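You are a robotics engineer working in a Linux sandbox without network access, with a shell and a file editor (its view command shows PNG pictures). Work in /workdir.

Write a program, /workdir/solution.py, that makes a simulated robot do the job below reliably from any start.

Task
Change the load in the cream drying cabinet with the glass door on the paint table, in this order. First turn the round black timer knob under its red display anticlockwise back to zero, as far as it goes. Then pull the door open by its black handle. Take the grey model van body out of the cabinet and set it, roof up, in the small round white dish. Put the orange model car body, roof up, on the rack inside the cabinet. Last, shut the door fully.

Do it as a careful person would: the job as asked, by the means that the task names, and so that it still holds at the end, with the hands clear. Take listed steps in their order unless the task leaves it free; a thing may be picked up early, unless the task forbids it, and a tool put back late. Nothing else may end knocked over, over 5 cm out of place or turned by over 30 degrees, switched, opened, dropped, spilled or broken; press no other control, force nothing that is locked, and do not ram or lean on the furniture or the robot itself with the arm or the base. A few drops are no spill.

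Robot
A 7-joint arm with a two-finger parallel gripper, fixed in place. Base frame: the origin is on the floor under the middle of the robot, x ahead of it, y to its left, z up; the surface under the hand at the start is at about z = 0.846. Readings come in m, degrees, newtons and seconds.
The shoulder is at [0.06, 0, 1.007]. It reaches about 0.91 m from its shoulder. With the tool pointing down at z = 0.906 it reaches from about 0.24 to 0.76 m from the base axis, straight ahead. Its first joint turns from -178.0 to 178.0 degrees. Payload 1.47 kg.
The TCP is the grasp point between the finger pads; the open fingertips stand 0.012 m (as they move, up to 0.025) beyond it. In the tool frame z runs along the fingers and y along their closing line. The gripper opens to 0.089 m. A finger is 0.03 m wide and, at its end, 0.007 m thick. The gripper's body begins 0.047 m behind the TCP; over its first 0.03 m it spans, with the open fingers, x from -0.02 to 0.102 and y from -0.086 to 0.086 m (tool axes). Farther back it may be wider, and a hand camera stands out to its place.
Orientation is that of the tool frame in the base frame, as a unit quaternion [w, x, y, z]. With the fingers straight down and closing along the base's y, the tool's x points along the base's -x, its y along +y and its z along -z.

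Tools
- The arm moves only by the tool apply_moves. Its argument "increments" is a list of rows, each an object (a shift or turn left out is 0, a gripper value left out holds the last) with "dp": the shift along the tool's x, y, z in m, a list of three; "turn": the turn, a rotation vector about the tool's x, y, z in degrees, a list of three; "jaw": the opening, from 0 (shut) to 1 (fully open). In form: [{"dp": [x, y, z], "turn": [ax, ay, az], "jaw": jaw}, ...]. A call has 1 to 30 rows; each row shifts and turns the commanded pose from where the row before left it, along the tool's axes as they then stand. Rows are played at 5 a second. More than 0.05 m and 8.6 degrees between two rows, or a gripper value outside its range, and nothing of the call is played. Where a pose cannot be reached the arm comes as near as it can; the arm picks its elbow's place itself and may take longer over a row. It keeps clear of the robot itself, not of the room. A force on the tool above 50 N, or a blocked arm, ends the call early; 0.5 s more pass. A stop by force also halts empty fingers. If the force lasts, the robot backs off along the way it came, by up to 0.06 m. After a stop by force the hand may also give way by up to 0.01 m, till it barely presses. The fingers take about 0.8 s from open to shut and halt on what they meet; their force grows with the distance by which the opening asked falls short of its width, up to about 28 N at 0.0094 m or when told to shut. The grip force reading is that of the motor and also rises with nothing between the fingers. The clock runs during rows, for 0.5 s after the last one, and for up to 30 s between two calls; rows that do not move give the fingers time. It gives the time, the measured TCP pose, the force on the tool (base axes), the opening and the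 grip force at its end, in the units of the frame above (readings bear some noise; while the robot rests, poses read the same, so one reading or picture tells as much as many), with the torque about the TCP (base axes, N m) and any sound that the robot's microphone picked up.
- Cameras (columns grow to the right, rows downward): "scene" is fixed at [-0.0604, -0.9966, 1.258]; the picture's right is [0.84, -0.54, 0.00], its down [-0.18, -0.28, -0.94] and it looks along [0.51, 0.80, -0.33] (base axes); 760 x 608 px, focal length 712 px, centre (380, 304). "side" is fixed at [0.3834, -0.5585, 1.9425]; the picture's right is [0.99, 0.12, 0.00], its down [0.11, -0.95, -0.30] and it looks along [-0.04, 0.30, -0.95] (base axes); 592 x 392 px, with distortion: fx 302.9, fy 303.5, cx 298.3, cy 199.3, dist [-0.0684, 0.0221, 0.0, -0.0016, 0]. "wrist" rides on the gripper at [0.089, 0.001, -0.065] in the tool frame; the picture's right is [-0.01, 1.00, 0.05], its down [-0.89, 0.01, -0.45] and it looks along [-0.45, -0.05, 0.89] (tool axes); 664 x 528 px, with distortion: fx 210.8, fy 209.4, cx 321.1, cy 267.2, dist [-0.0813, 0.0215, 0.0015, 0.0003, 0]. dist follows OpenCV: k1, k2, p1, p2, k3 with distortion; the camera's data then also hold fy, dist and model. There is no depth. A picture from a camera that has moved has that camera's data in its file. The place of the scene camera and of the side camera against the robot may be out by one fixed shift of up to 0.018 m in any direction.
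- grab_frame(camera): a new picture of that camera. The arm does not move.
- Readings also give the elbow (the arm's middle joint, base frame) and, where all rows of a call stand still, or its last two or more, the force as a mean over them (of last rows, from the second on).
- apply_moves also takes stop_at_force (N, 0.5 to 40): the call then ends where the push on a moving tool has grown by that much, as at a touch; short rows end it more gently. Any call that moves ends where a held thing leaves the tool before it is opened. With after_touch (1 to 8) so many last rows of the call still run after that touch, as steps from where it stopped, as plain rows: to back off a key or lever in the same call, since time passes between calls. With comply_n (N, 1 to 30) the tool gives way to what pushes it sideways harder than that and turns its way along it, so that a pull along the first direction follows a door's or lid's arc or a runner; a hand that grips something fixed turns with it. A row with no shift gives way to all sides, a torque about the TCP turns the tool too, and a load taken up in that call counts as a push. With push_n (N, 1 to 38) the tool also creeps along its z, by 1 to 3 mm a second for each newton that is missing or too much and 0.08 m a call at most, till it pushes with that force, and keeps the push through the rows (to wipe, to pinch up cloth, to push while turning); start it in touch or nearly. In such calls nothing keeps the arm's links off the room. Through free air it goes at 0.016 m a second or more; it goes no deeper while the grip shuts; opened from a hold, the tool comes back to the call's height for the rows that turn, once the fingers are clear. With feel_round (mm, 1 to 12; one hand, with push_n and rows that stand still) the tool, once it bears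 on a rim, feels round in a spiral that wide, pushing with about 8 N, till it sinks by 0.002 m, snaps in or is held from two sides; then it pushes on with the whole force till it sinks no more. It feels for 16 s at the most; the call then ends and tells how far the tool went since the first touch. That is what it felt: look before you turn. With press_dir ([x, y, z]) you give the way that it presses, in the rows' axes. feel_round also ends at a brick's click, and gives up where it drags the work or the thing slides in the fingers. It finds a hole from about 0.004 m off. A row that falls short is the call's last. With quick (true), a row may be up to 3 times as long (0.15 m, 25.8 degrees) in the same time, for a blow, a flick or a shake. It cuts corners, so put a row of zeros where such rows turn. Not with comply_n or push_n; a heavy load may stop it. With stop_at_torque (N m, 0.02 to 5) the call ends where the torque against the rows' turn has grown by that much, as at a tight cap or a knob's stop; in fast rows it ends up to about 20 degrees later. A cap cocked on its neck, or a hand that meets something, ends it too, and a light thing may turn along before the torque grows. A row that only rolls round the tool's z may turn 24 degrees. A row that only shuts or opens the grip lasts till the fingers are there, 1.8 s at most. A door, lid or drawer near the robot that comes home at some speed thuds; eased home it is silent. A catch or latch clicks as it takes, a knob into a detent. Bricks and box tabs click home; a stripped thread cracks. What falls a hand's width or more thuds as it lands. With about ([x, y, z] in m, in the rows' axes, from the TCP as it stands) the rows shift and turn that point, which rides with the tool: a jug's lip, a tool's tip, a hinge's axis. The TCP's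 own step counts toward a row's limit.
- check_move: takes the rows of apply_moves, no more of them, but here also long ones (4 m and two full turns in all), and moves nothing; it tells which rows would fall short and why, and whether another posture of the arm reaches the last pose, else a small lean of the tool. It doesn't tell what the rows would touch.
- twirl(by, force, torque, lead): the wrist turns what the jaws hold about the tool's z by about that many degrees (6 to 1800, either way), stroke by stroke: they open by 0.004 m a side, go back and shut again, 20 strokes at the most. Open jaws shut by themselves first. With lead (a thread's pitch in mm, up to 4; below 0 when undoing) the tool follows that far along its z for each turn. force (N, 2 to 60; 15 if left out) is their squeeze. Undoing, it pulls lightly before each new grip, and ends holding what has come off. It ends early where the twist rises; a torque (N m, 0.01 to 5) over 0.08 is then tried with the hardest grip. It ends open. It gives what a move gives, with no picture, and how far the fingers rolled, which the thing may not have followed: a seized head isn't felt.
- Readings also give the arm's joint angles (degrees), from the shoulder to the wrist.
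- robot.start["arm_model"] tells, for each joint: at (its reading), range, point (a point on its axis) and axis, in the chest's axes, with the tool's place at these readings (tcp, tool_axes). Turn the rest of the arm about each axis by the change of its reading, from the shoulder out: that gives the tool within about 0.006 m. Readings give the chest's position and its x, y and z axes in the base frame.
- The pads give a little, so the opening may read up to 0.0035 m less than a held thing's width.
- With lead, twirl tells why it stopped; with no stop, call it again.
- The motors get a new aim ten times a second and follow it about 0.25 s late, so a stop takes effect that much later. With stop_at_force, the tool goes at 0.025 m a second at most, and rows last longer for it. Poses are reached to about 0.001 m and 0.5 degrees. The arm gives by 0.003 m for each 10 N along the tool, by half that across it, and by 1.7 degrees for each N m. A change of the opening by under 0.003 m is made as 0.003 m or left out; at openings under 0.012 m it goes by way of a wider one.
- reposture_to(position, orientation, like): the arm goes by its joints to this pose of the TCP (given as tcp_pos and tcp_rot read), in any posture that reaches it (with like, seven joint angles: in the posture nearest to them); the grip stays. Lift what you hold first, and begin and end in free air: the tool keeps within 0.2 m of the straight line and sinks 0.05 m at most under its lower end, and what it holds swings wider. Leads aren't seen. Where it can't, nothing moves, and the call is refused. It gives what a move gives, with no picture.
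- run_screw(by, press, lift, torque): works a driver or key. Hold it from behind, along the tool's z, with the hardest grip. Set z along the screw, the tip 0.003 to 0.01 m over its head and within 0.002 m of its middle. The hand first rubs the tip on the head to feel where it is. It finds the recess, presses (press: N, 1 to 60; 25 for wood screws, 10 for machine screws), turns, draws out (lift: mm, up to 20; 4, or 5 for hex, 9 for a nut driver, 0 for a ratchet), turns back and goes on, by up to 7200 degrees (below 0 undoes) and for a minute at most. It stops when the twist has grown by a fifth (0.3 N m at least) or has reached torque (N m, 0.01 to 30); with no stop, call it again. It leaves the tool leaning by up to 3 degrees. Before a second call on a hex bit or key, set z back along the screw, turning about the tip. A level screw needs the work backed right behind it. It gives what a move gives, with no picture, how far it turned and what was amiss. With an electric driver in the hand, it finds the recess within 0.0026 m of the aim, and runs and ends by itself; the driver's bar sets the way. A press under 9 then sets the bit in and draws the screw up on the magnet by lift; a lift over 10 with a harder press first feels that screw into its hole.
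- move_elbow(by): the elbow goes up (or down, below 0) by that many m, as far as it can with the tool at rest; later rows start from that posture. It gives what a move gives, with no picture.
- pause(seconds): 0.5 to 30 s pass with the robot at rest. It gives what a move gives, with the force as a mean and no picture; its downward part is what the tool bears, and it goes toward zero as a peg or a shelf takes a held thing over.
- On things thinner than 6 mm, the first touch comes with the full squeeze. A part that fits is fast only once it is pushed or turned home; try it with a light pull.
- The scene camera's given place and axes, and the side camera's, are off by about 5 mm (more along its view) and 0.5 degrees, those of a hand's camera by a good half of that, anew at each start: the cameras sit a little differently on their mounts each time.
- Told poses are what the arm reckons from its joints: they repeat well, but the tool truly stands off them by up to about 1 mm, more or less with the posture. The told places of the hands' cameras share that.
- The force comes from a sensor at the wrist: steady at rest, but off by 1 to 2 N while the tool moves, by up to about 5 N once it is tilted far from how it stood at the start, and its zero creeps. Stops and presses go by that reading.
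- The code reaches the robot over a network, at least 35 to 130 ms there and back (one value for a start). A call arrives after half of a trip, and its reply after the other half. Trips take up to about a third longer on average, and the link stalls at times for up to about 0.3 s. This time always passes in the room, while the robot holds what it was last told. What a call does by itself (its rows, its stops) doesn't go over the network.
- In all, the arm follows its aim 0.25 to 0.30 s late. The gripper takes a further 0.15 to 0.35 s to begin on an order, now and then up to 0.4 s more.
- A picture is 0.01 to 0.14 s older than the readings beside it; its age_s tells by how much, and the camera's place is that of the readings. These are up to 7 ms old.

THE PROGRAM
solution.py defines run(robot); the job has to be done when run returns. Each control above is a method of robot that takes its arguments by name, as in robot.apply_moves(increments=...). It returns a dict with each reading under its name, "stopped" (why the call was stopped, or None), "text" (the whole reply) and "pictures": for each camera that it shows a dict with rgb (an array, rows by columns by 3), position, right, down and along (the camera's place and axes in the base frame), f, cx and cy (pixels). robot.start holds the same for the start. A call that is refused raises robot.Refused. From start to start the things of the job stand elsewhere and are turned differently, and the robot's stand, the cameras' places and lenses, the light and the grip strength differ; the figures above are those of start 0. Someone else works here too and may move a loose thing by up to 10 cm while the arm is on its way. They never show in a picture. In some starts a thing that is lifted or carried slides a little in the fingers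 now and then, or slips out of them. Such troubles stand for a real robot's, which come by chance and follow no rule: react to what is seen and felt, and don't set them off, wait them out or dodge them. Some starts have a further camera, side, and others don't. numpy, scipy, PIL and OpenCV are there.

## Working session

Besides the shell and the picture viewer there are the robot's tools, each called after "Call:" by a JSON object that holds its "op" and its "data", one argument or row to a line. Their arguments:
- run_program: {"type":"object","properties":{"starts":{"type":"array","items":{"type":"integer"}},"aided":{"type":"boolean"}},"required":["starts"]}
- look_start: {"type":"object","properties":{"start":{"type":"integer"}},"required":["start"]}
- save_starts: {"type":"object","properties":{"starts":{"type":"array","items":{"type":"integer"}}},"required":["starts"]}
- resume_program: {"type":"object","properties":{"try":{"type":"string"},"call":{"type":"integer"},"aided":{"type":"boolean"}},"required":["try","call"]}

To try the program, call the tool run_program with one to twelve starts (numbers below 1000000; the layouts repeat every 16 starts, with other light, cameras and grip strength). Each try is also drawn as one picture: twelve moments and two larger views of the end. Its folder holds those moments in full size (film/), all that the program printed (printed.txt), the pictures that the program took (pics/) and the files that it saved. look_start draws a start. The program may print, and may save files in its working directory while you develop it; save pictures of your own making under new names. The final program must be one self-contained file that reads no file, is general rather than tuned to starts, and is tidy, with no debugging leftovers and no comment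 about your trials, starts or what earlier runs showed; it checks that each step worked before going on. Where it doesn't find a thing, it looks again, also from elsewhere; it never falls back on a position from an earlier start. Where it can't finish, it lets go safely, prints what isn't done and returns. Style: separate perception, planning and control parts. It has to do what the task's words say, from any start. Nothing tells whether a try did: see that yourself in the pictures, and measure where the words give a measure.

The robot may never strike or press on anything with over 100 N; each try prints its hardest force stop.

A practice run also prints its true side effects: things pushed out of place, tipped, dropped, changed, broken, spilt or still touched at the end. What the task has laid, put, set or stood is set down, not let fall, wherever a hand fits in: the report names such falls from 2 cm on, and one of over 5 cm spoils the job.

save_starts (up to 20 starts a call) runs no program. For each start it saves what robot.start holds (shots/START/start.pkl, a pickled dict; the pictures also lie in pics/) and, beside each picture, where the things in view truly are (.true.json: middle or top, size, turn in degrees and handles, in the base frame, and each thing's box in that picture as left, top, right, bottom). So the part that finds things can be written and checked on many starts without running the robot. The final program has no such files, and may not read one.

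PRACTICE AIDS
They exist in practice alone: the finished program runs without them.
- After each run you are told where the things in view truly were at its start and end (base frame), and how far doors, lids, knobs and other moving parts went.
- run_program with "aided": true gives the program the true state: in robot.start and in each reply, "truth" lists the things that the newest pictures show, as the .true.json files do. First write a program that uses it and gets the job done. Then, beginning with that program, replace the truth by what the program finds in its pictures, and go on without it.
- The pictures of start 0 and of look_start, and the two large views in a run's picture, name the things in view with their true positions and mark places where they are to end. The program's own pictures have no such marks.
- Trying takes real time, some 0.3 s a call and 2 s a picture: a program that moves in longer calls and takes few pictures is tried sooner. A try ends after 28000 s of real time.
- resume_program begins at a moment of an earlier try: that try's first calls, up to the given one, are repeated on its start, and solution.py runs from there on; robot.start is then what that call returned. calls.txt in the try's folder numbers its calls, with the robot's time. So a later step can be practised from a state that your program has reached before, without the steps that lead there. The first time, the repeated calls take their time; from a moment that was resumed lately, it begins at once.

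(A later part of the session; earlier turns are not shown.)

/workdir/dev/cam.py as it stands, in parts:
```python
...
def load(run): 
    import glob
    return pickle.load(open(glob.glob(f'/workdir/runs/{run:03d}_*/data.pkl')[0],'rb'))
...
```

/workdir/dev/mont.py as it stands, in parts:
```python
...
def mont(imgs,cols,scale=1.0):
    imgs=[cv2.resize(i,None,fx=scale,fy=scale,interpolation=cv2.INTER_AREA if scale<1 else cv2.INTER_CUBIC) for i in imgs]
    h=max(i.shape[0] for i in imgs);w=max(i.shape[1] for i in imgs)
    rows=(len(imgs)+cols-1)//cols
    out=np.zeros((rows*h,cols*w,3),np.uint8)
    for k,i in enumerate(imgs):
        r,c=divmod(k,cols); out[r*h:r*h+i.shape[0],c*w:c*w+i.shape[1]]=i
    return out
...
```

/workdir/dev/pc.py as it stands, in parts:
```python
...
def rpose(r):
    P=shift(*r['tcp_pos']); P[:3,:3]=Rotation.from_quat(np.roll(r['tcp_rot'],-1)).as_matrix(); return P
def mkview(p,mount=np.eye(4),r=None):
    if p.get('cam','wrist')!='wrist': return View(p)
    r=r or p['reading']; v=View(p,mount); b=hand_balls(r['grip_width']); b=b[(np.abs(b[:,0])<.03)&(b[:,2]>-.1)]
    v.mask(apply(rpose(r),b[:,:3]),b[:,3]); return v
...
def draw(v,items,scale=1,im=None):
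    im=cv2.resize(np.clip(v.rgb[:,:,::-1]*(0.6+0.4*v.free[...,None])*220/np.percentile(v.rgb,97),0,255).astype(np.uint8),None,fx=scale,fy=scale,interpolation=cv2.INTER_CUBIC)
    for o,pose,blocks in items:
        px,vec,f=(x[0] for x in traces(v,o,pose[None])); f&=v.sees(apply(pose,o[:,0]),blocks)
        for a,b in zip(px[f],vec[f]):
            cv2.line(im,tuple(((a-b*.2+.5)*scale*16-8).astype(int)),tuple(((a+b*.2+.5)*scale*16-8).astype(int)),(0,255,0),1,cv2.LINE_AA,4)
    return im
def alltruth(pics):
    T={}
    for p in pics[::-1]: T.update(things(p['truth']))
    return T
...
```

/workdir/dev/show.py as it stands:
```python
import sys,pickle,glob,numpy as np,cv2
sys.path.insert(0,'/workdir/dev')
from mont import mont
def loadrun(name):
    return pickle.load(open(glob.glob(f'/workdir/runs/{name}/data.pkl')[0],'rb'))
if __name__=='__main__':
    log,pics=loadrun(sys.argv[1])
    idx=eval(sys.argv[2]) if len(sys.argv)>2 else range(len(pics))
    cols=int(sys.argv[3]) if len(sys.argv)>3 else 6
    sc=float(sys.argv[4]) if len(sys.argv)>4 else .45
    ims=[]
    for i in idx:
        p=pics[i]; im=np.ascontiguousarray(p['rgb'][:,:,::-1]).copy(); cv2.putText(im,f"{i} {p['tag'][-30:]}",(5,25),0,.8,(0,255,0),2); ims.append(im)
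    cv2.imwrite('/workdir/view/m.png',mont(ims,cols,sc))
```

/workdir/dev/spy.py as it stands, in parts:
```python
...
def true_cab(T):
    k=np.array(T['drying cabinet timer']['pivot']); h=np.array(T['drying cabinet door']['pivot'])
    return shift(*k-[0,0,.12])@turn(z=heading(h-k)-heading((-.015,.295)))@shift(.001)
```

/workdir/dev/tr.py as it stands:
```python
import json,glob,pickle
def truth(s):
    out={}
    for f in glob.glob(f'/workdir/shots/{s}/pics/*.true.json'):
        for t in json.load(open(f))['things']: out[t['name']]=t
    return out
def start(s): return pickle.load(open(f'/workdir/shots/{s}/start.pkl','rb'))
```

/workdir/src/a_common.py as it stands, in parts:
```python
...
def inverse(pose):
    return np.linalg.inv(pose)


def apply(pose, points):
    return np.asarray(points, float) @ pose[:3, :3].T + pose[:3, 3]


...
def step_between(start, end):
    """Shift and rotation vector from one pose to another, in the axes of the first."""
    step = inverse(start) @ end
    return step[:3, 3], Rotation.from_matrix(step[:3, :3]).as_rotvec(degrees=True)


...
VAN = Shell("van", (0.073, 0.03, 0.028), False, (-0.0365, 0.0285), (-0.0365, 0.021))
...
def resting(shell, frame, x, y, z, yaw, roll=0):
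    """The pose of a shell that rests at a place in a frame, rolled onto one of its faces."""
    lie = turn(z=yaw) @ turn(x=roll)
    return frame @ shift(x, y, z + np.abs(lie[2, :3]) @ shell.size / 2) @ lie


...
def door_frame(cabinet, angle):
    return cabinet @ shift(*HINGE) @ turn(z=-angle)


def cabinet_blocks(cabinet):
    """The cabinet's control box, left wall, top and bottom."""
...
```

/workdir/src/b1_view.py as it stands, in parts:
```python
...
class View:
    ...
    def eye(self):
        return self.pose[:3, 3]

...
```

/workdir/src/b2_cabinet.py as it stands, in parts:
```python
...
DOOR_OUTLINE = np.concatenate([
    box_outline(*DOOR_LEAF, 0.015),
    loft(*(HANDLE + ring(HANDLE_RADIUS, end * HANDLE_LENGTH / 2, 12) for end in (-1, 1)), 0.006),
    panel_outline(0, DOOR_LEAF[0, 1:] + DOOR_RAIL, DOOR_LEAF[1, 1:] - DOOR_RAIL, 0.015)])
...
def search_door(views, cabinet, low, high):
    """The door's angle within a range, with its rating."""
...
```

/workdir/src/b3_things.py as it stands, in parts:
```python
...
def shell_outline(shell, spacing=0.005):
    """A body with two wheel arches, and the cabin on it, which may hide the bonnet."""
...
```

Call:
{"op": "run_program", "data": {
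  "starts": [208,209,211,212,214,218],
  "aided": true
}}

```text
start 208: the program ran to its end; ended at 388 s after 186 calls; force stops 0; side effects: none; picture: runs/014_start208/film.png
truly, at the start (base frame, m): drying cabinet timer middle [0.619, -0.306, 0.966], turned to 60.0 degrees (shut 0.0, open 100.0); drying cabinet door middle [0.602, -0.14, 0.971], turned to 0.0 degrees (shut 0.0, open 110.0); primed van body shell middle [0.655, -0.167, 0.934], turned 6.0 degrees; decal dish middle [0.555, -0.585, 0.862], turned 96.0 degrees; wagon body shell middle [0.356, -0.593, 0.856], turned 28.0 degrees; drying cabinet rack top [0.701, -0.132, 0.92], turned -84.0 degrees; bare race car body shell middle [0.329, 0.172, 0.854], turned 26.0 degrees; tank relief valve middle [0.612, 0.185, 0.918], slid to -0.0 (shut 0.0, open 0.008); bare coupe body shell middle [0.301, 0.25, 0.855], turned 16.0 degrees; compressor switch middle [0.624, 0.297, 1.018], turned to -12.0 degrees (shut -12.0, open 12.0); drying cabinet middle [0.725, -0.17, 0.964], turned -84.0 degrees; drying cabinet start button middle [0.627, -0.323, 0.896], slid to -0.0 (shut 0.0, open 0.002)
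truly, at the end (base frame, m): drying cabinet timer middle [0.619, -0.306, 0.966], turned to 0.0 degrees (shut 0.0, open 100.0); drying cabinet door middle [0.602, -0.14, 0.971], turned to 0.0 degrees (shut 0.0, open 110.0); primed van body shell middle [0.555, -0.585, 0.864], turned -35.0 degrees; decal dish middle [0.555, -0.585, 0.862], turned 96.0 degrees; wagon body shell middle [0.701, -0.142, 0.93], turned 5.0 degrees; drying cabinet rack top [0.701, -0.132, 0.92], turned -84.0 degrees; drying cabinet middle [0.725, -0.17, 0.964], turned -84.0 degrees; drying cabinet start button middle [0.627, -0.323, 0.896], slid to -0.0 (shut 0.0, open 0.002); paint jar middle [0.871, -0.21, 1.293], turned -81.0 degrees; paint jar middle [0.855, -0.106, 1.293], turned -83.0 degrees; paint jar middle [0.871, -0.157, 1.293], turned -38.0 degrees; paint jar middle [0.878, -0.261, 1.293], turned -66.0 degrees; paint jar cap middle [0.871, -0.21, 1.316], turned -81.0 degrees; paint jar middle [0.872, -0.314, 1.293], turned -79.0 degrees; drying cabinet plug middle [0.903, -0.283, 1.147], turned -84.0 degrees; paint jar cap middle [0.855, -0.106, 1.316], turned -83.0 degrees
truly, parts that move: drying cabinet timer turns from 0 (shut) to 100 (open) degrees: 60 at the start, 0 to 60.1 on the way, 0 at the end; drying cabinet door turns from 0 (shut) to 110 (open) degrees: 0 at the start, 0 to 92.5 on the way, 0 at the end; tank relief valve slides from 0 (shut) to 8 (open) mm: -0 at the start, -0 to -0 on the way, -0 at the end; compressor switch turns from -12 (shut) to 12 (open) degrees: -12 at the start, -12 to -12 on the way, -12 at the end; drying cabinet start button slides from 0 (shut) to 2 (open) mm: -0 at the start, -0 to -0 on the way, -0 at the end; ultrasonic start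 button slides from 0 (shut) to 2 (open) mm: -0 at the start, -0 to -0 on the way, -0 at the end; airbrush trigger slides from 0 (shut) to 4 (open) mm: -0 at the start, -0 to -0 on the way, -0 at the end; compressor fan turns from 0 (shut) to 360 (open) degrees: 0 at the start, 0 to 0 on the way, 0 at the end
cpu 52 pics 38

start 209: the program ran to its end; ended at 381 s after 180 calls; force stops 0; side effects: none; picture: runs/014_start209/film.png
truly, at the start (base frame, m): drying cabinet timer middle [0.655, -0.033, 0.975], turned to 60.0 degrees (shut 0.0, open 100.0); drying cabinet door middle [0.618, 0.133, 0.98], turned to 11.3 degrees (shut 0.0, open 110.0); primed van body shell middle [0.695, 0.105, 0.943], turned 4.0 degrees; decal dish middle [0.54, -0.302, 0.871], turned 177.0 degrees; wagon body shell middle [0.398, -0.045, 0.865], turned 155.0 degrees; drying cabinet rack top [0.742, 0.138, 0.929], turned -86.0 degrees; bare race car body shell middle [0.379, 0.454, 0.863], turned 24.0 degrees; bare coupe body shell middle [0.357, 0.553, 0.864], turned -4.0 degrees
truly, at the end (base frame, m): drying cabinet timer middle [0.655, -0.033, 0.975], turned to 0.0 degrees (shut 0.0, open 100.0); drying cabinet door middle [0.643, 0.133, 0.98], turned to 0.0 degrees (shut 0.0, open 110.0); primed van body shell middle [0.541, -0.303, 0.873], turned -35.0 degrees; decal dish middle [0.54, -0.302, 0.871], turned 177.0 degrees; wagon body shell middle [0.744, 0.129, 0.939], turned 4.0 degrees; drying cabinet rack top [0.742, 0.138, 0.929], turned -86.0 degrees; drying cabinet middle [0.765, 0.1, 0.973], turned -86.0 degrees; drying cabinet start button middle [0.663, -0.05, 0.905], slid to -0.0 (shut 0.0, open 0.002); paint jar middle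 [0.906, 0.003, 1.302], turned -67.0 degrees; paint jar cap middle [0.906, 0.003, 1.326], turned -67.0 degrees; paint jar middle [0.908, 0.108, 1.302], turned -74.0 degrees; paint jar middle [0.914, -0.047, 1.302], turned -94.0 degrees; drying cabinet plug middle [0.94, -0.018, 1.156], turned -86.0 degrees; paint jar middle [0.921, 0.058, 1.302], turned -70.0 degrees; paint jar cap middle [0.908, 0.108, 1.326], turned -74.0 degrees; paint jar cap middle [0.914, -0.047, 1.326], turned -94.0 degrees
truly, parts that move: drying cabinet timer turns from 0 (shut) to 100 (open) degrees: 60 at the start, -0 to 60 on the way, 0 at the end; drying cabinet door turns from 0 (shut) to 110 (open) degrees: 11.3 at the start, -0 to 92.5 on the way, 0 at the end; drying cabinet start button slides from 0 (shut) to 2 (open) mm: -0 at the start, -0 to -0 on the way, -0 at the end; tank relief valve slides from 0 (shut) to 8 (open) mm: -0 at the start, -0 to -0 on the way, -0 at the end; ultrasonic start button slides from 0 (shut) to 2 (open) mm: -0 at the start, -0 to -0 on the way, -0 at the end; compressor switch turns from -12 (shut) to 12 (open) degrees: -12 at the start, -12 to -12 on the way, -12 at the end; airbrush trigger slides from 0 (shut) to 4 (open) mm: -0 at the start, -0 to -0 on the way, -0 at the end; kettle lid turns from 0 (shut) to 82 (open) degrees: -0 at the start, -0 to -0 on the way, -0 at the end
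cpu 69 pics 33

start 211: the program ran to its end; ended at 360 s after 177 calls; force stops 0; side effects: none; picture: runs/014_start211/film.png
truly, at the start (base frame, m): drying cabinet timer middle [0.655, 0.195, 0.961], turned to 60.0 degrees (shut 0.0, open 100.0); drying cabinet door middle [0.521, 0.301, 0.966], turned to 12.4 degrees (shut 0.0, open 110.0); primed van body shell middle [0.601, 0.328, 0.928], turned 42.0 degrees; decal dish middle [0.626, -0.171, 0.856], turned -142.0 degrees; wagon body shell middle [0.392, 0.138, 0.85], turned 122.0 degrees; drying cabinet start button middle [0.671, 0.187, 0.891], slid to -0.0 (shut 0.0, open 0.002)
truly, at the end (base frame, m): drying cabinet timer middle [0.655, 0.195, 0.961], turned to 0.1 degrees (shut 0.0, open 100.0); drying cabinet door middle [0.543, 0.319, 0.966], turned to 0.0 degrees (shut 0.0, open 110.0); primed van body shell middle [0.625, -0.171, 0.858], turned 2.0 degrees; decal dish middle [0.626, -0.171, 0.856], turned -142.0 degrees; wagon body shell middle [0.626, 0.378, 0.924], turned 42.0 degrees; drying cabinet rack top [0.618, 0.384, 0.915], turned -48.0 degrees; drying cabinet middle [0.66, 0.367, 0.958], turned -48.0 degrees; drying cabinet start button middle [0.671, 0.187, 0.891], slid to -0.0 (shut 0.0, open 0.002); paint jar middle [0.793, 0.418, 1.288], turned -64.0 degrees; paint jar cap middle [0.793, 0.418, 1.311], turned -64.0 degrees; paint jar middle [0.868, 0.343, 1.288], turned -56.0 degrees; drying cabinet plug middle [0.87, 0.382, 1.141], turned -48.0 degrees; paint jar middle [0.843, 0.389, 1.288], turned -37.0 degrees; paint jar middle [0.774, 0.466, 1.288], turned -44.0 degrees; paint jar cap middle [0.868, 0.343, 1.311], turned -56.0 degrees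; paint jar cap middle [0.843, 0.389, 1.311], turned -37.0 degrees
truly, parts that move: drying cabinet timer turns from 0 (shut) to 100 (open) degrees: 60 at the start, 0 to 60 on the way, 0.1 at the end; drying cabinet door turns from 0 (shut) to 110 (open) degrees: 12.4 at the start, 0 to 92 on the way, 0 at the end; drying cabinet start button slides from 0 (shut) to 2 (open) mm: -0 at the start, -0 to -0 on the way, -0 at the end; tank relief valve slides from 0 (shut) to 8 (open) mm: -0 at the start, -0 to -0 on the way, -0 at the end; compressor switch turns from -12 (shut) to 12 (open) degrees: -12 at the start, -12 to -12 on the way, -12 at the end; ultrasonic start button slides from 0 (shut) to 2 (open) mm: -0 at the start, -0 to -0 on the way, -0 at the end; compressor fan turns from 0 (shut) to 360 (open) degrees: 0 at the start, 0 to 0 on the way, 0 at the end
cpu 38 pics 36

start 212: the program ran to its end; ended at 234 s after 144 calls; force stops 0; side effects: none; picture: runs/014_start212/film.png
truly, at the start (base frame, m): drying cabinet timer middle [0.628, -0.17, 0.974], turned to 60.0 degrees (shut 0.0, open 100.0); drying cabinet door middle [0.646, -0.004, 0.979], turned to 0.0 degrees (shut 0.0, open 110.0); primed van body shell middle [0.692, -0.041, 0.942], turned -7.0 degrees; decal dish middle [0.432, -0.387, 0.87], turned -111.0 degrees; wagon body shell middle [0.361, -0.07, 0.864], turned -172.0 degrees; drying cabinet start button middle [0.633, -0.187, 0.904], slid to -0.0 (shut 0.0, open 0.002); drying cabinet middle [0.761, -0.059, 0.972], turned -97.0 degrees; ultrasonic start button middle [0.606, -0.459, 0.899], slid to -0.0 (shut 0.0, open 0.002); ultrasonic bath middle [0.7, -0.415, 0.927], turned -97.0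 degrees; drying cabinet plug middle [0.911, -0.207, 1.155], turned -97.0 degrees; paint jar middle [0.876, -0.23, 1.301], turned -73.0 degrees; paint jar middle [0.871, -0.282, 1.301], turned -110.0 degrees; paint jar middle [0.888, -0.127, 1.301], turned -106.0 degrees
truly, at the end (base frame, m): drying cabinet timer middle [0.628, -0.17, 0.974], turned to 0.0 degrees (shut 0.0, open 100.0); drying cabinet door middle [0.528, 0.141, 0.979], turned to 94.0 degrees (shut 0.0, open 110.0); primed van body shell middle [0.692, -0.041, 0.942], turned -7.0 degrees; decal dish middle [0.432, -0.387, 0.87], turned -111.0 degrees; wagon body shell middle [0.361, -0.07, 0.864], turned -172.0 degrees; drying cabinet rack top [0.745, -0.017, 0.928], turned -97.0 degrees; drying cabinet start button middle [0.633, -0.187, 0.904], slid to -0.0 (shut 0.0, open 0.002); drying cabinet middle [0.761, -0.059, 0.972], turned -97.0 degrees; paint jar middle [0.888, -0.127, 1.301], turned -106.0 degrees
truly, parts that move: drying cabinet timer turns from 0 (shut) to 100 (open) degrees: 60 at the start, -0 to 60 on the way, 0 at the end; drying cabinet door turns from 0 (shut) to 110 (open) degrees: 0 at the start, 0 to 94 on the way, 94 at the end; drying cabinet start button slides from 0 (shut) to 2 (open) mm: -0 at the start, -0 to -0 on the way, -0 at the end; ultrasonic start button slides from 0 (shut) to 2 (open) mm: -0 at the start, -0 to -0 on the way, -0 at the end; tank relief valve slides from 0 (shut) to 8 (open) mm: -0 at the start, -0 to -0 on the way, -0 at the end; compressor switch turns from -12 (shut) to 12 (open) degrees: -12 at the start, -12 to -12 on the way, -12 at the end; airbrush trigger slides from 0 (shut) to 4 (open) mm: -0 at the start, -0 to -0 on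 the way, -0 at the end
Stopped: the door doesn't open. Not done: open the door, set the van in the dish, put the car on the rack, see that the van is still in the dish, shut the door.
cpu 16 pics 33

start 214: the program ran to its end; ended at 370 s after 182 calls; force stops 0; side effects: none; picture: runs/014_start214/film.png
truly, at the start (base frame, m): drying cabinet timer middle [0.395, -0.547, 0.965], turned to 60.0 degrees (shut 0.0, open 100.0); drying cabinet door middle [0.49, -0.405, 0.97], turned to 11.5 degrees (shut 0.0, open 110.0); primed van body shell middle [0.523, -0.481, 0.932], turned -43.0 degrees; decal dish middle [0.227, -0.564, 0.86], turned -35.0 degrees; wagon body shell middle [0.103, -0.451, 0.854], turned 5.0 degrees; drying cabinet rack top [0.58, -0.493, 0.919], turned -133.0 degrees; bare race car body shell middle [0.563, -0.013, 0.852], turned -23.0 degrees
truly, at the end (base frame, m): drying cabinet timer middle [0.395, -0.547, 0.965], turned to 0.0 degrees (shut 0.0, open 100.0); drying cabinet door middle [0.508, -0.424, 0.97], turned to 0.0 degrees (shut 0.0, open 110.0); primed van body shell middle [0.226, -0.564, 0.862], turned -83.0 degrees; decal dish middle [0.227, -0.564, 0.86], turned -35.0 degrees; wagon body shell middle [0.572, -0.502, 0.928], turned 137.0 degrees; drying cabinet rack top [0.58, -0.493, 0.919], turned -133.0 degrees; drying cabinet middle [0.567, -0.536, 0.962], turned -133.0 degrees; drying cabinet start button middle [0.388, -0.563, 0.895], slid to -0.0 (shut 0.0, open 0.002); paint jar middle [0.592, -0.704, 1.292], turned -158.0 degrees; paint jar middle [0.63, -0.667, 1.292], turned -128.0 degrees; paint jar cap middle [0.592, -0.704, 1.315], turned -158.0 degrees; paint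 jar cap middle [0.63, -0.667, 1.315], turned -128.0 degrees; paint jar middle [0.557, -0.744, 1.292], turned -145.0 degrees; paint jar middle [0.67, -0.636, 1.292], turned -85.0 degrees; drying cabinet plug middle [0.6, -0.745, 1.145], turned -133.0 degrees; paint jar cap middle [0.557, -0.744, 1.315], turned -145.0 degrees
truly, parts that move: drying cabinet timer turns from 0 (shut) to 100 (open) degrees: 60 at the start, 0 to 60 on the way, 0 at the end; drying cabinet door turns from 0 (shut) to 110 (open) degrees: 11.5 at the start, 0 to 92.7 on the way, 0 at the end; drying cabinet start button slides from 0 (shut) to 2 (open) mm: -0 at the start, -0 to -0 on the way, -0 at the end; tank relief valve slides from 0 (shut) to 8 (open) mm: -0 at the start, -0 to -0 on the way, -0 at the end; ultrasonic start button slides from 0 (shut) to 2 (open) mm: -0 at the start, -0 to -0 on the way, -0 at the end; compressor switch turns from -12 (shut) to 12 (open) degrees: -12 at the start, -12 to -12 on the way, -12 at the end; airbrush trigger slides from 0 (shut) to 4 (open) mm: -0 at the start, -0 to -0 on the way, -0 at the end
cpu 36 pics 33

start 218: the program ran to its end; ended at 316 s after 148 calls; force stops 0; side effects: none; picture: runs/014_start218/film.png
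truly, at the start (base frame, m): drying cabinet timer middle [0.644, -0.094, 0.962], turned to 60.0 degrees (shut 0.0, open 100.0); drying cabinet door middle [0.627, 0.072, 0.967], turned to 0.0 degrees (shut 0.0, open 110.0); primed van body shell middle [0.679, 0.045, 0.93], turned 6.0 degrees; decal dish middle [0.515, -0.392, 0.857], turned -9.0 degrees; wagon body shell middle [0.425, 0.008, 0.851], turned 132.0 degrees; drying cabinet rack top [0.726, 0.08, 0.916], turned -84.0 degrees; drying cabinet start button middle [0.652, -0.11, 0.892], slid to -0.0 (shut 0.0, open 0.002); drying cabinet middle [0.75, 0.042, 0.959], turned -84.0 degrees
truly, at the end (base frame, m): drying cabinet timer middle [0.644, -0.094, 0.962], turned to 0.0 degrees (shut 0.0, open 100.0); drying cabinet door middle [0.627, 0.072, 0.967], turned to 0.0 degrees (shut 0.0, open 110.0); primed van body shell middle [0.515, -0.394, 0.86], turned -55.0 degrees; decal dish middle [0.515, -0.392, 0.857], turned -9.0 degrees; wagon body shell middle [0.716, 0.018, 0.925], turned 7.0 degrees; drying cabinet rack top [0.726, 0.08, 0.916], turned -84.0 degrees; drying cabinet middle [0.75, 0.042, 0.959], turned -84.0 degrees; drying cabinet start button middle [0.652, -0.11, 0.892], slid to -0.0 (shut 0.0, open 0.002); paint jar middle [0.885, 0.055, 1.289], turned -92.0 degrees; paint jar middle [0.902, -0.049, 1.289], turned -96.0 degrees; paint jar middle [0.903, 0.005, 1.289], turned -68.0 degrees; paint jar cap middle [0.885, 0.055, 1.312], turned -92.0 degrees; paint jar middle [0.903, -0.1, 1.289], turned -92.0 degrees; drying cabinet plug middle [0.928, -0.071, 1.142], turned -84.0 degrees; paint jar cap middle [0.902, -0.049, 1.312], turned -96.0 degrees; paint jar cap middle [0.903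, 0.005, 1.312], turned -68.0 degrees
truly, parts that move: drying cabinet timer turns from 0 (shut) to 100 (open) degrees: 60 at the start, -0 to 60 on the way, 0 at the end; drying cabinet door turns from 0 (shut) to 110 (open) degrees: 0 at the start, 0 to 92.1 on the way, 0 at the end; drying cabinet start button slides from 0 (shut) to 2 (open) mm: -0 at the start, -0 to -0 on the way, -0 at the end; tank relief valve slides from 0 (shut) to 8 (open) mm: -0 at the start, -0 to -0 on the way, -0 at the end; compressor switch turns from -12 (shut) to 12 (open) degrees: -12 at the start, -12 to -12 on the way, -12 at the end; ultrasonic start button slides from 0 (shut) to 2 (open) mm: -0 at the start, -0 to -0 on the way, -0 at the end; airbrush trigger slides from 0 (shut) to 4 (open) mm: -0 at the start, -0 to -0 on the way, -0 at the end; compressor fan turns from 0 (shut) to 360 (open) degrees: 0 at the start, 0 to 0 on the way, 0 at the end
cpu 33 pics 32
```

```bash
cd /workdir/dev; python sm.py 014
```

```text
208 [-0.3 0.4 0.4 -0.3] k d van41 car90E car47 car22 d
209 [-0.4 -0.7 1.3 -0. ] k d van41 car47 R 34s car22 d
211 [-0.7 -0.1 -0.1 -0.1] k d van41 <p18 van [-0.343 -0.156 0.014] yaw 90 roll 180 up -1.00 ERR [-66.8 96. -3.1] 130 tilt 0> van30E moved96 car47 car22 d
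212 [ 2. 0.6 0.3 -0.5] k d <Stopped: the door doesn't open. Not done: open the door, set>
214 [-0.8 0.3 -0. -0.2] k d van41 car47 car22 d
218 [-0.9 -0. -0.1 -0.3] k d van41 car47 car22 moved51 d
```

```bash
cd /workdir; sed -n 1,24p runs/014_start212/out.log | cut -c1-110; grep -B3 -A8 "p18 van" runs/014_start211/out.log | cut -c1-130;  grep -B5 -A8 "car pitch 90" runs/014_start208/out.log | cut -c1-130
cd dev; cat > p17.py <<'EOF'
from pc import *
def L(r): return (loadrun(r)[1],*pickle.load(open(f'../runs/{r}/cab.pkl','rb')))
if __name__=='__main__':
    pics,cab,m=L('014_start212'); ims=[]
    for i in (11,12,13):
        v=mkview(pics[i],m); r,a=search_door([v],cab,60,115); print(i,r,a,search_door([v],cab,93,95)); ims.append(draw(v,[(DOOR_OUTLINE,door_frame(cab,94),cabinet_blocks(cab))]))
    pics,cab,m=L('014_start211')
    for i in (17,18):
        v=mkview(pics[i],m); ims.append(draw(v,[(shell_outline(VAN),resting(VAN,cab,-.343,-.156,0,90,180),[])]))
    cv2.imwrite('../view/m.png',mont(ims,3))
EOF
OMP_NUM_THREADS=1 python p17.py
```

```text
   quality 0.84 1
   quality 0.78 3
locate_cabinet p5 ERR [ 2.   0.6  0.3 -0.5] door -0.0 0.0
   rating 0.66 2
survey p7 dish [-0.179 -0.24   0.   ] car [-0.287  0.067  0.009] yaw -165 roll 0 up 1.00 ERR [ 2.4  0.3 -0.2] 
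knob_setting p8 58.0 60.0
  #27  click 
  #28  click 
turn_knob p8 True
knob_setting p9 2.0 0.0
locate_door p10 -0.8 0.0
lead_handle p10 False 91.5
locate_door p12 1.0 94.0
locate_door p14 1.0 94.0
locate_door p16 1.0 94.0
locate_door p18 1.0 94.0
locate_door p20 1.0 94.0
locate_door p22 1.2 94.0
locate_door p24 0.9 94.0
locate_door p26 1.1 94.0
locate_door p28 1.0 94.0
locate_door p30 0.8 94.0
locate_door p32 1.1 94.0
Stopped: the door doesn't open. Not done: open the door, set the van in the dish, put the car on the rack, see
  #80 stopped in row 16: the force on the tool changed by as much as was ask  
set_down p16 True
   rating 0.75 2
locate_shell p18 van [-0.343 -0.156  0.014] yaw 90 roll 180 up -1.00 ERR [-66.8  96.   -3.1] 130 tilt 0
PICK #92 van pitch 30 w 0.073 cost 0.00 to [-0.15   0.05   0.015]
still_there p19 False  [-66.8  96.   -3.1] 130 tilt 0
pick p19 False
   rating 0.67 2
locate_shell p21 van [-0.276 -0.252  0.018] yaw -39 roll 0 up 1.00 ERR [ 0.4 -0.2  0.9] 1 tilt 0
   rating 1.04 2
locate_shell p23 car [-0.243  0.133  0.009] yaw 80 roll 0 up 1.00 ERR [ 0.1 -0.3  0.4] -0 tilt 0
   reach False 0 0s
   rating 0.77 2
locate_shell p20 car [-0.299 -0.259  0.009] yaw 22 roll 0 up 1.00 ERR [ 0.3  0.5 -0.1] -1 tilt 0
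   reach False 0 0s
   reach False 22 4s
   reach False 60 11s
PICK #91 car pitch 90 w 0.08 cost 0.00 to [-0.15   0.13   0.009]
still_there p21 True  [ 0.3  0.5 -0.1] -1 tilt 0
still_there p22 True  [ 0.3  0.5 -0.1] -1 tilt 0
pick p22 True
dish_moved p23 False
  #104 stopped in row 15: the force on the tool changed by as much as was ask  
set_down p23 True
   rating 0.85 2
locate_shell p25 car [-0.149  0.129  0.009] yaw 0 roll 0 up 1.00 ERR [ 0.2 -0.7 -0.1] -0 tilt 0
11 0.33694134735277165 78.59999999999997 (0.3112787982359225, 93.59999999999994)
12 0.23879091234457464 97.89999999999992 (0.23249460691145213, 95.2999999999999)
13 0.1648826502244158 100.79999999999995 (0.10832650679852095, 95.39999999999989)
```

View /workdir/view/m.png

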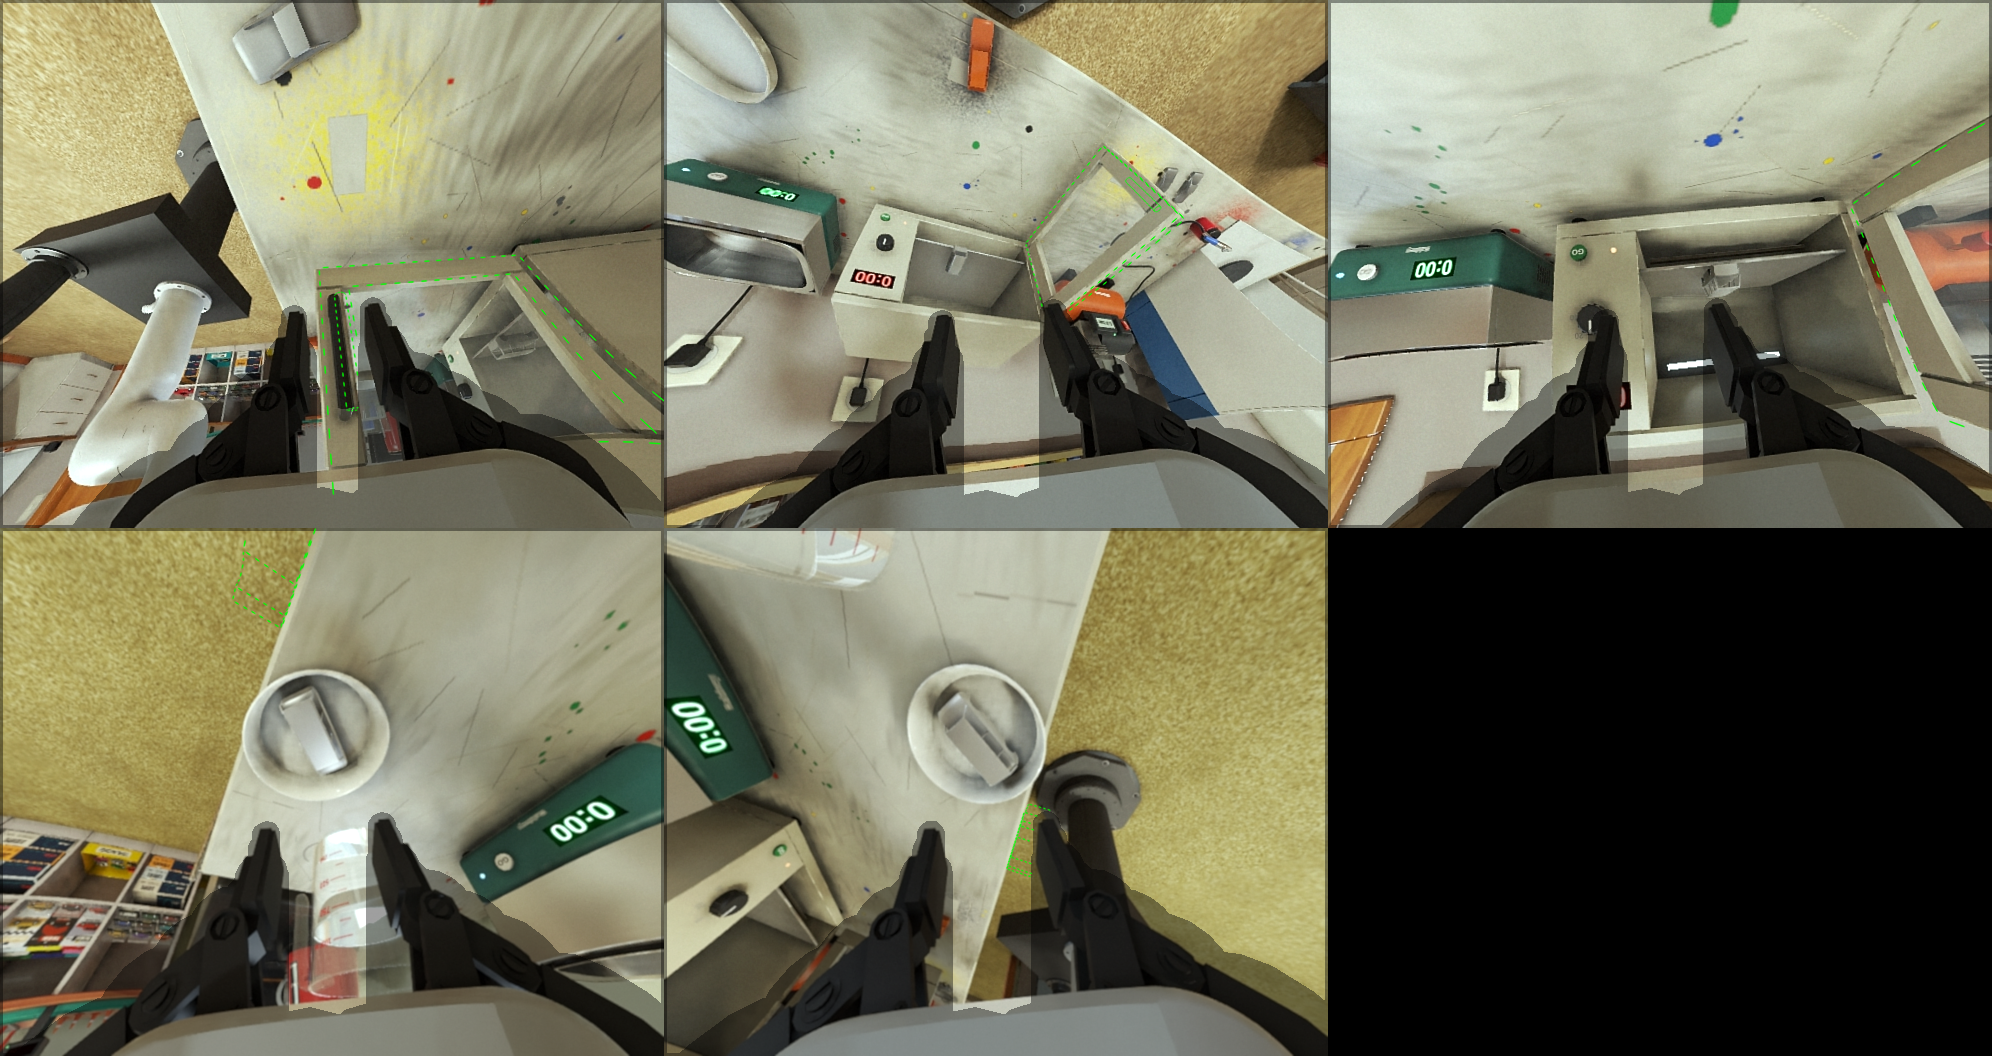

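```bash
cd /workdir/dev; export OMP_NUM_THREADS=1; cat > p18.py <<'EOF'
from p17 import *
np.set_printoptions(linewidth=200,suppress=True)
for d in sorted(glob.glob('../runs/01[34]_*')):
    r=d.split('/')[-1]; pics,cab,m=L(r); T=alltruth(pics); tc=true_cab(T); D=T['drying cabinet door']
    print(r[-3:],apply(inverse(tc),D['pivot']).round(4),D['size'],T['drying cabinet']['size'],T['primed van body shell']['size'],T['wagon body shell']['size'],T['decal dish']['size'],(m[:3,3]*1e3).round(1),step_between(np.eye(4),m)[1].round(2),round(pics[-1]['f']),pics[-1]['rgb'].shape[:2],np.round(pics[-1].get('dist',0),3))
print(D)
pics,cab,m=L('014_start212'); T=alltruth(pics); print(T['drying cabinet door'])
for i in (10,11,12): print({k:v for k,v in pics[i].items() if k not in('rgb','truth','reading','right','down','along')},apply(inverse(rpose(pics[i]['reading'])),pics[i]['position']).round(4))
EOF
python p18.py; grep -A9 "#4[0-9] " ../runs/014_start212/calls.log | head -14 | cut -c1-170
```

```text
  #41 apply 71.7 [0.5447, -0.0958, 1.0102] q [-102, 51, 111, 123, -58, 67, -144] F [-0.1, -0.1, -0.2] T [0.03, -0.02, 0.02] w 0.0316 0.0  {'mean force': [-0.08, -0.1, -0.
  #42 apply 74.6 [0.6022, -0.1027, 1.0007] q [-89, 49, 100, 112, -60, 65, -147] F [0.1, 0.0, -0.2] T [0.02, 0.0, 0.01] w 0.0316 0.0   
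  #43 apply 76.4 [0.6022, -0.1039, 1.0007] q [-90, 49, 100, 112, -59, 65, -147] F [-0.9, -2.7, -0.2] T [0.25, -0.02, -0.05] w 0.01 27.1  {'mean force': [-0.55, -1.6, -0.1
  #44 apply 83.0 [0.4281, 0.1807, 1.003] q [-96, 5, 132, 114, -18, 83, -44] F [2.7, -0.7, 5.9] T [0.05, -0.1, 0.03] w 0.01 26.4   
  #45 apply 83.8 [0.4313, 0.192, 1.0028] q [-96, 1, 131, 111, -15, 84, -42] F [0.8, -1.2, 6.9] T [0.15, -0.17, -0.12] w 0.01 26.9   
  #46 apply 86.0 [0.4314, 0.1921, 1.0028] q [-95, 1, 131, 111, -15, 84, -42] F [0.2, -0.1, -0.2] T [-0.01, 0.02, -0.01] w 0.0316 0.1  {'mean force': [0.29, -0.27, 0.07]} 
  #47 apply 87.4 [0.4377, 0.2468, 1.0111] q [-94, -10, 130, 101, -7, 86, -45] F [0.1, -0.1, 0.1] T [0.01, 0.0, 0.0] w 0.0316 0.1   
  #48 pause 88.4 [0.4374, 0.2466, 1.0109] q [-94, -10, 130, 101, -7, 86, -45] F [0.3, 0.0, 0.0] T [0.0, 0.03, -0.01] w 0.0316 0.0  {'mean force': [0.12, -0.05, -0.06]} 
  #50 apply 90.2 [0.4374, 0.2466, 1.0109] q [-94, -10, 130, 101, -7, 86, -45] F [0.1, -0.1, 0.1] T [0.0, 0.01, -0.01] w 0.0476 0.2  {'mean force': [0.1, -0.03, -0.07]} 
  #51 apply 95.4 [0.4468, -0.049, 1.2199] q [-89, 64, 142, 102, -52, 108, -162] F [0.1, 0.1, -0.2] T [0.03, 0.01, 0.02] w 0.0476 0.1   
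  #52 pause 96.4 [0.4466, -0.0497, 1.2199] q [-90, 64, 142, 102, -52, 108, -161] F [-0.1, -0.2, -0.2] T [0.05, -0.01, 0.02] w 0.0476 0.1  {'mean force': [0.04, -0.09, -0.
  #54 apply 99.9 [0.5349, -0.0922, 1.0028] q [-106, 86, 115, 145, -102, 71, -128] F [-0.1, 0.0, 0.0] T [0.03, 0.01, 0.02] w 0.0476 0.1   
  #55 pause 101.0 [0.5351, -0.0927, 1.003] q [-106, 86, 115, 145, -102, 71, -128] F [0.1, -0.1, 0.1] T [0.04, 0.03, 0.04] w 0.0476 0.0  {'mean force': [0.03, -0.1, -0.06]
  #57 apply 104.1 [0.4484, -0.0488, 1.2209] q [-90, 63, 142, 102, -51, 107, -162] F [0.1, -0.1, 0.2] T [0.02, 0.03, 0.02] w 0.0476 0.1   Traceback (most recent call last):
  File "/workdir/dev/p18.py", line 5, in <module>
    print(r[-3:],apply(inverse(tc),D['pivot']).round(4),D['size'],T['drying cabinet']['size'],T['primed van body shell']['size'],T['wagon body shell']['size'],T['decal dish']['size'],(m[:3,3]*1e3).round(1),step_between(np.eye(4),m)[1].round(2),round(pics[-1]['f']),pics[-1]['rgb'].shape[:2],np.round(pics[-1].get('dist',0),3))
                                                        ~^^^^^^^^
KeyError: 'size'
```

```bash
cd /workdir && wc -l src/*.py && cat dev/build.sh
```

```text
  226 src/a_common.py
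  210 src/b1_view.py
  130 src/b2_cabinet.py
   96 src/b3_things.py
  339 src/c_plan.py
  270 src/d_steps.py
  141 src/e_ctrl.py
  408 src/f_job.py
 1820 total
#!/bin/bash
cd /workdir
if [ "$1" = dev ]; then shift; cat src/*.py dev/spy.py dev/wrap.py "$@" > solution.py; else cat src/*.py > solution.py; fi
python -m py_compile solution.py && wc -l solution.py
```

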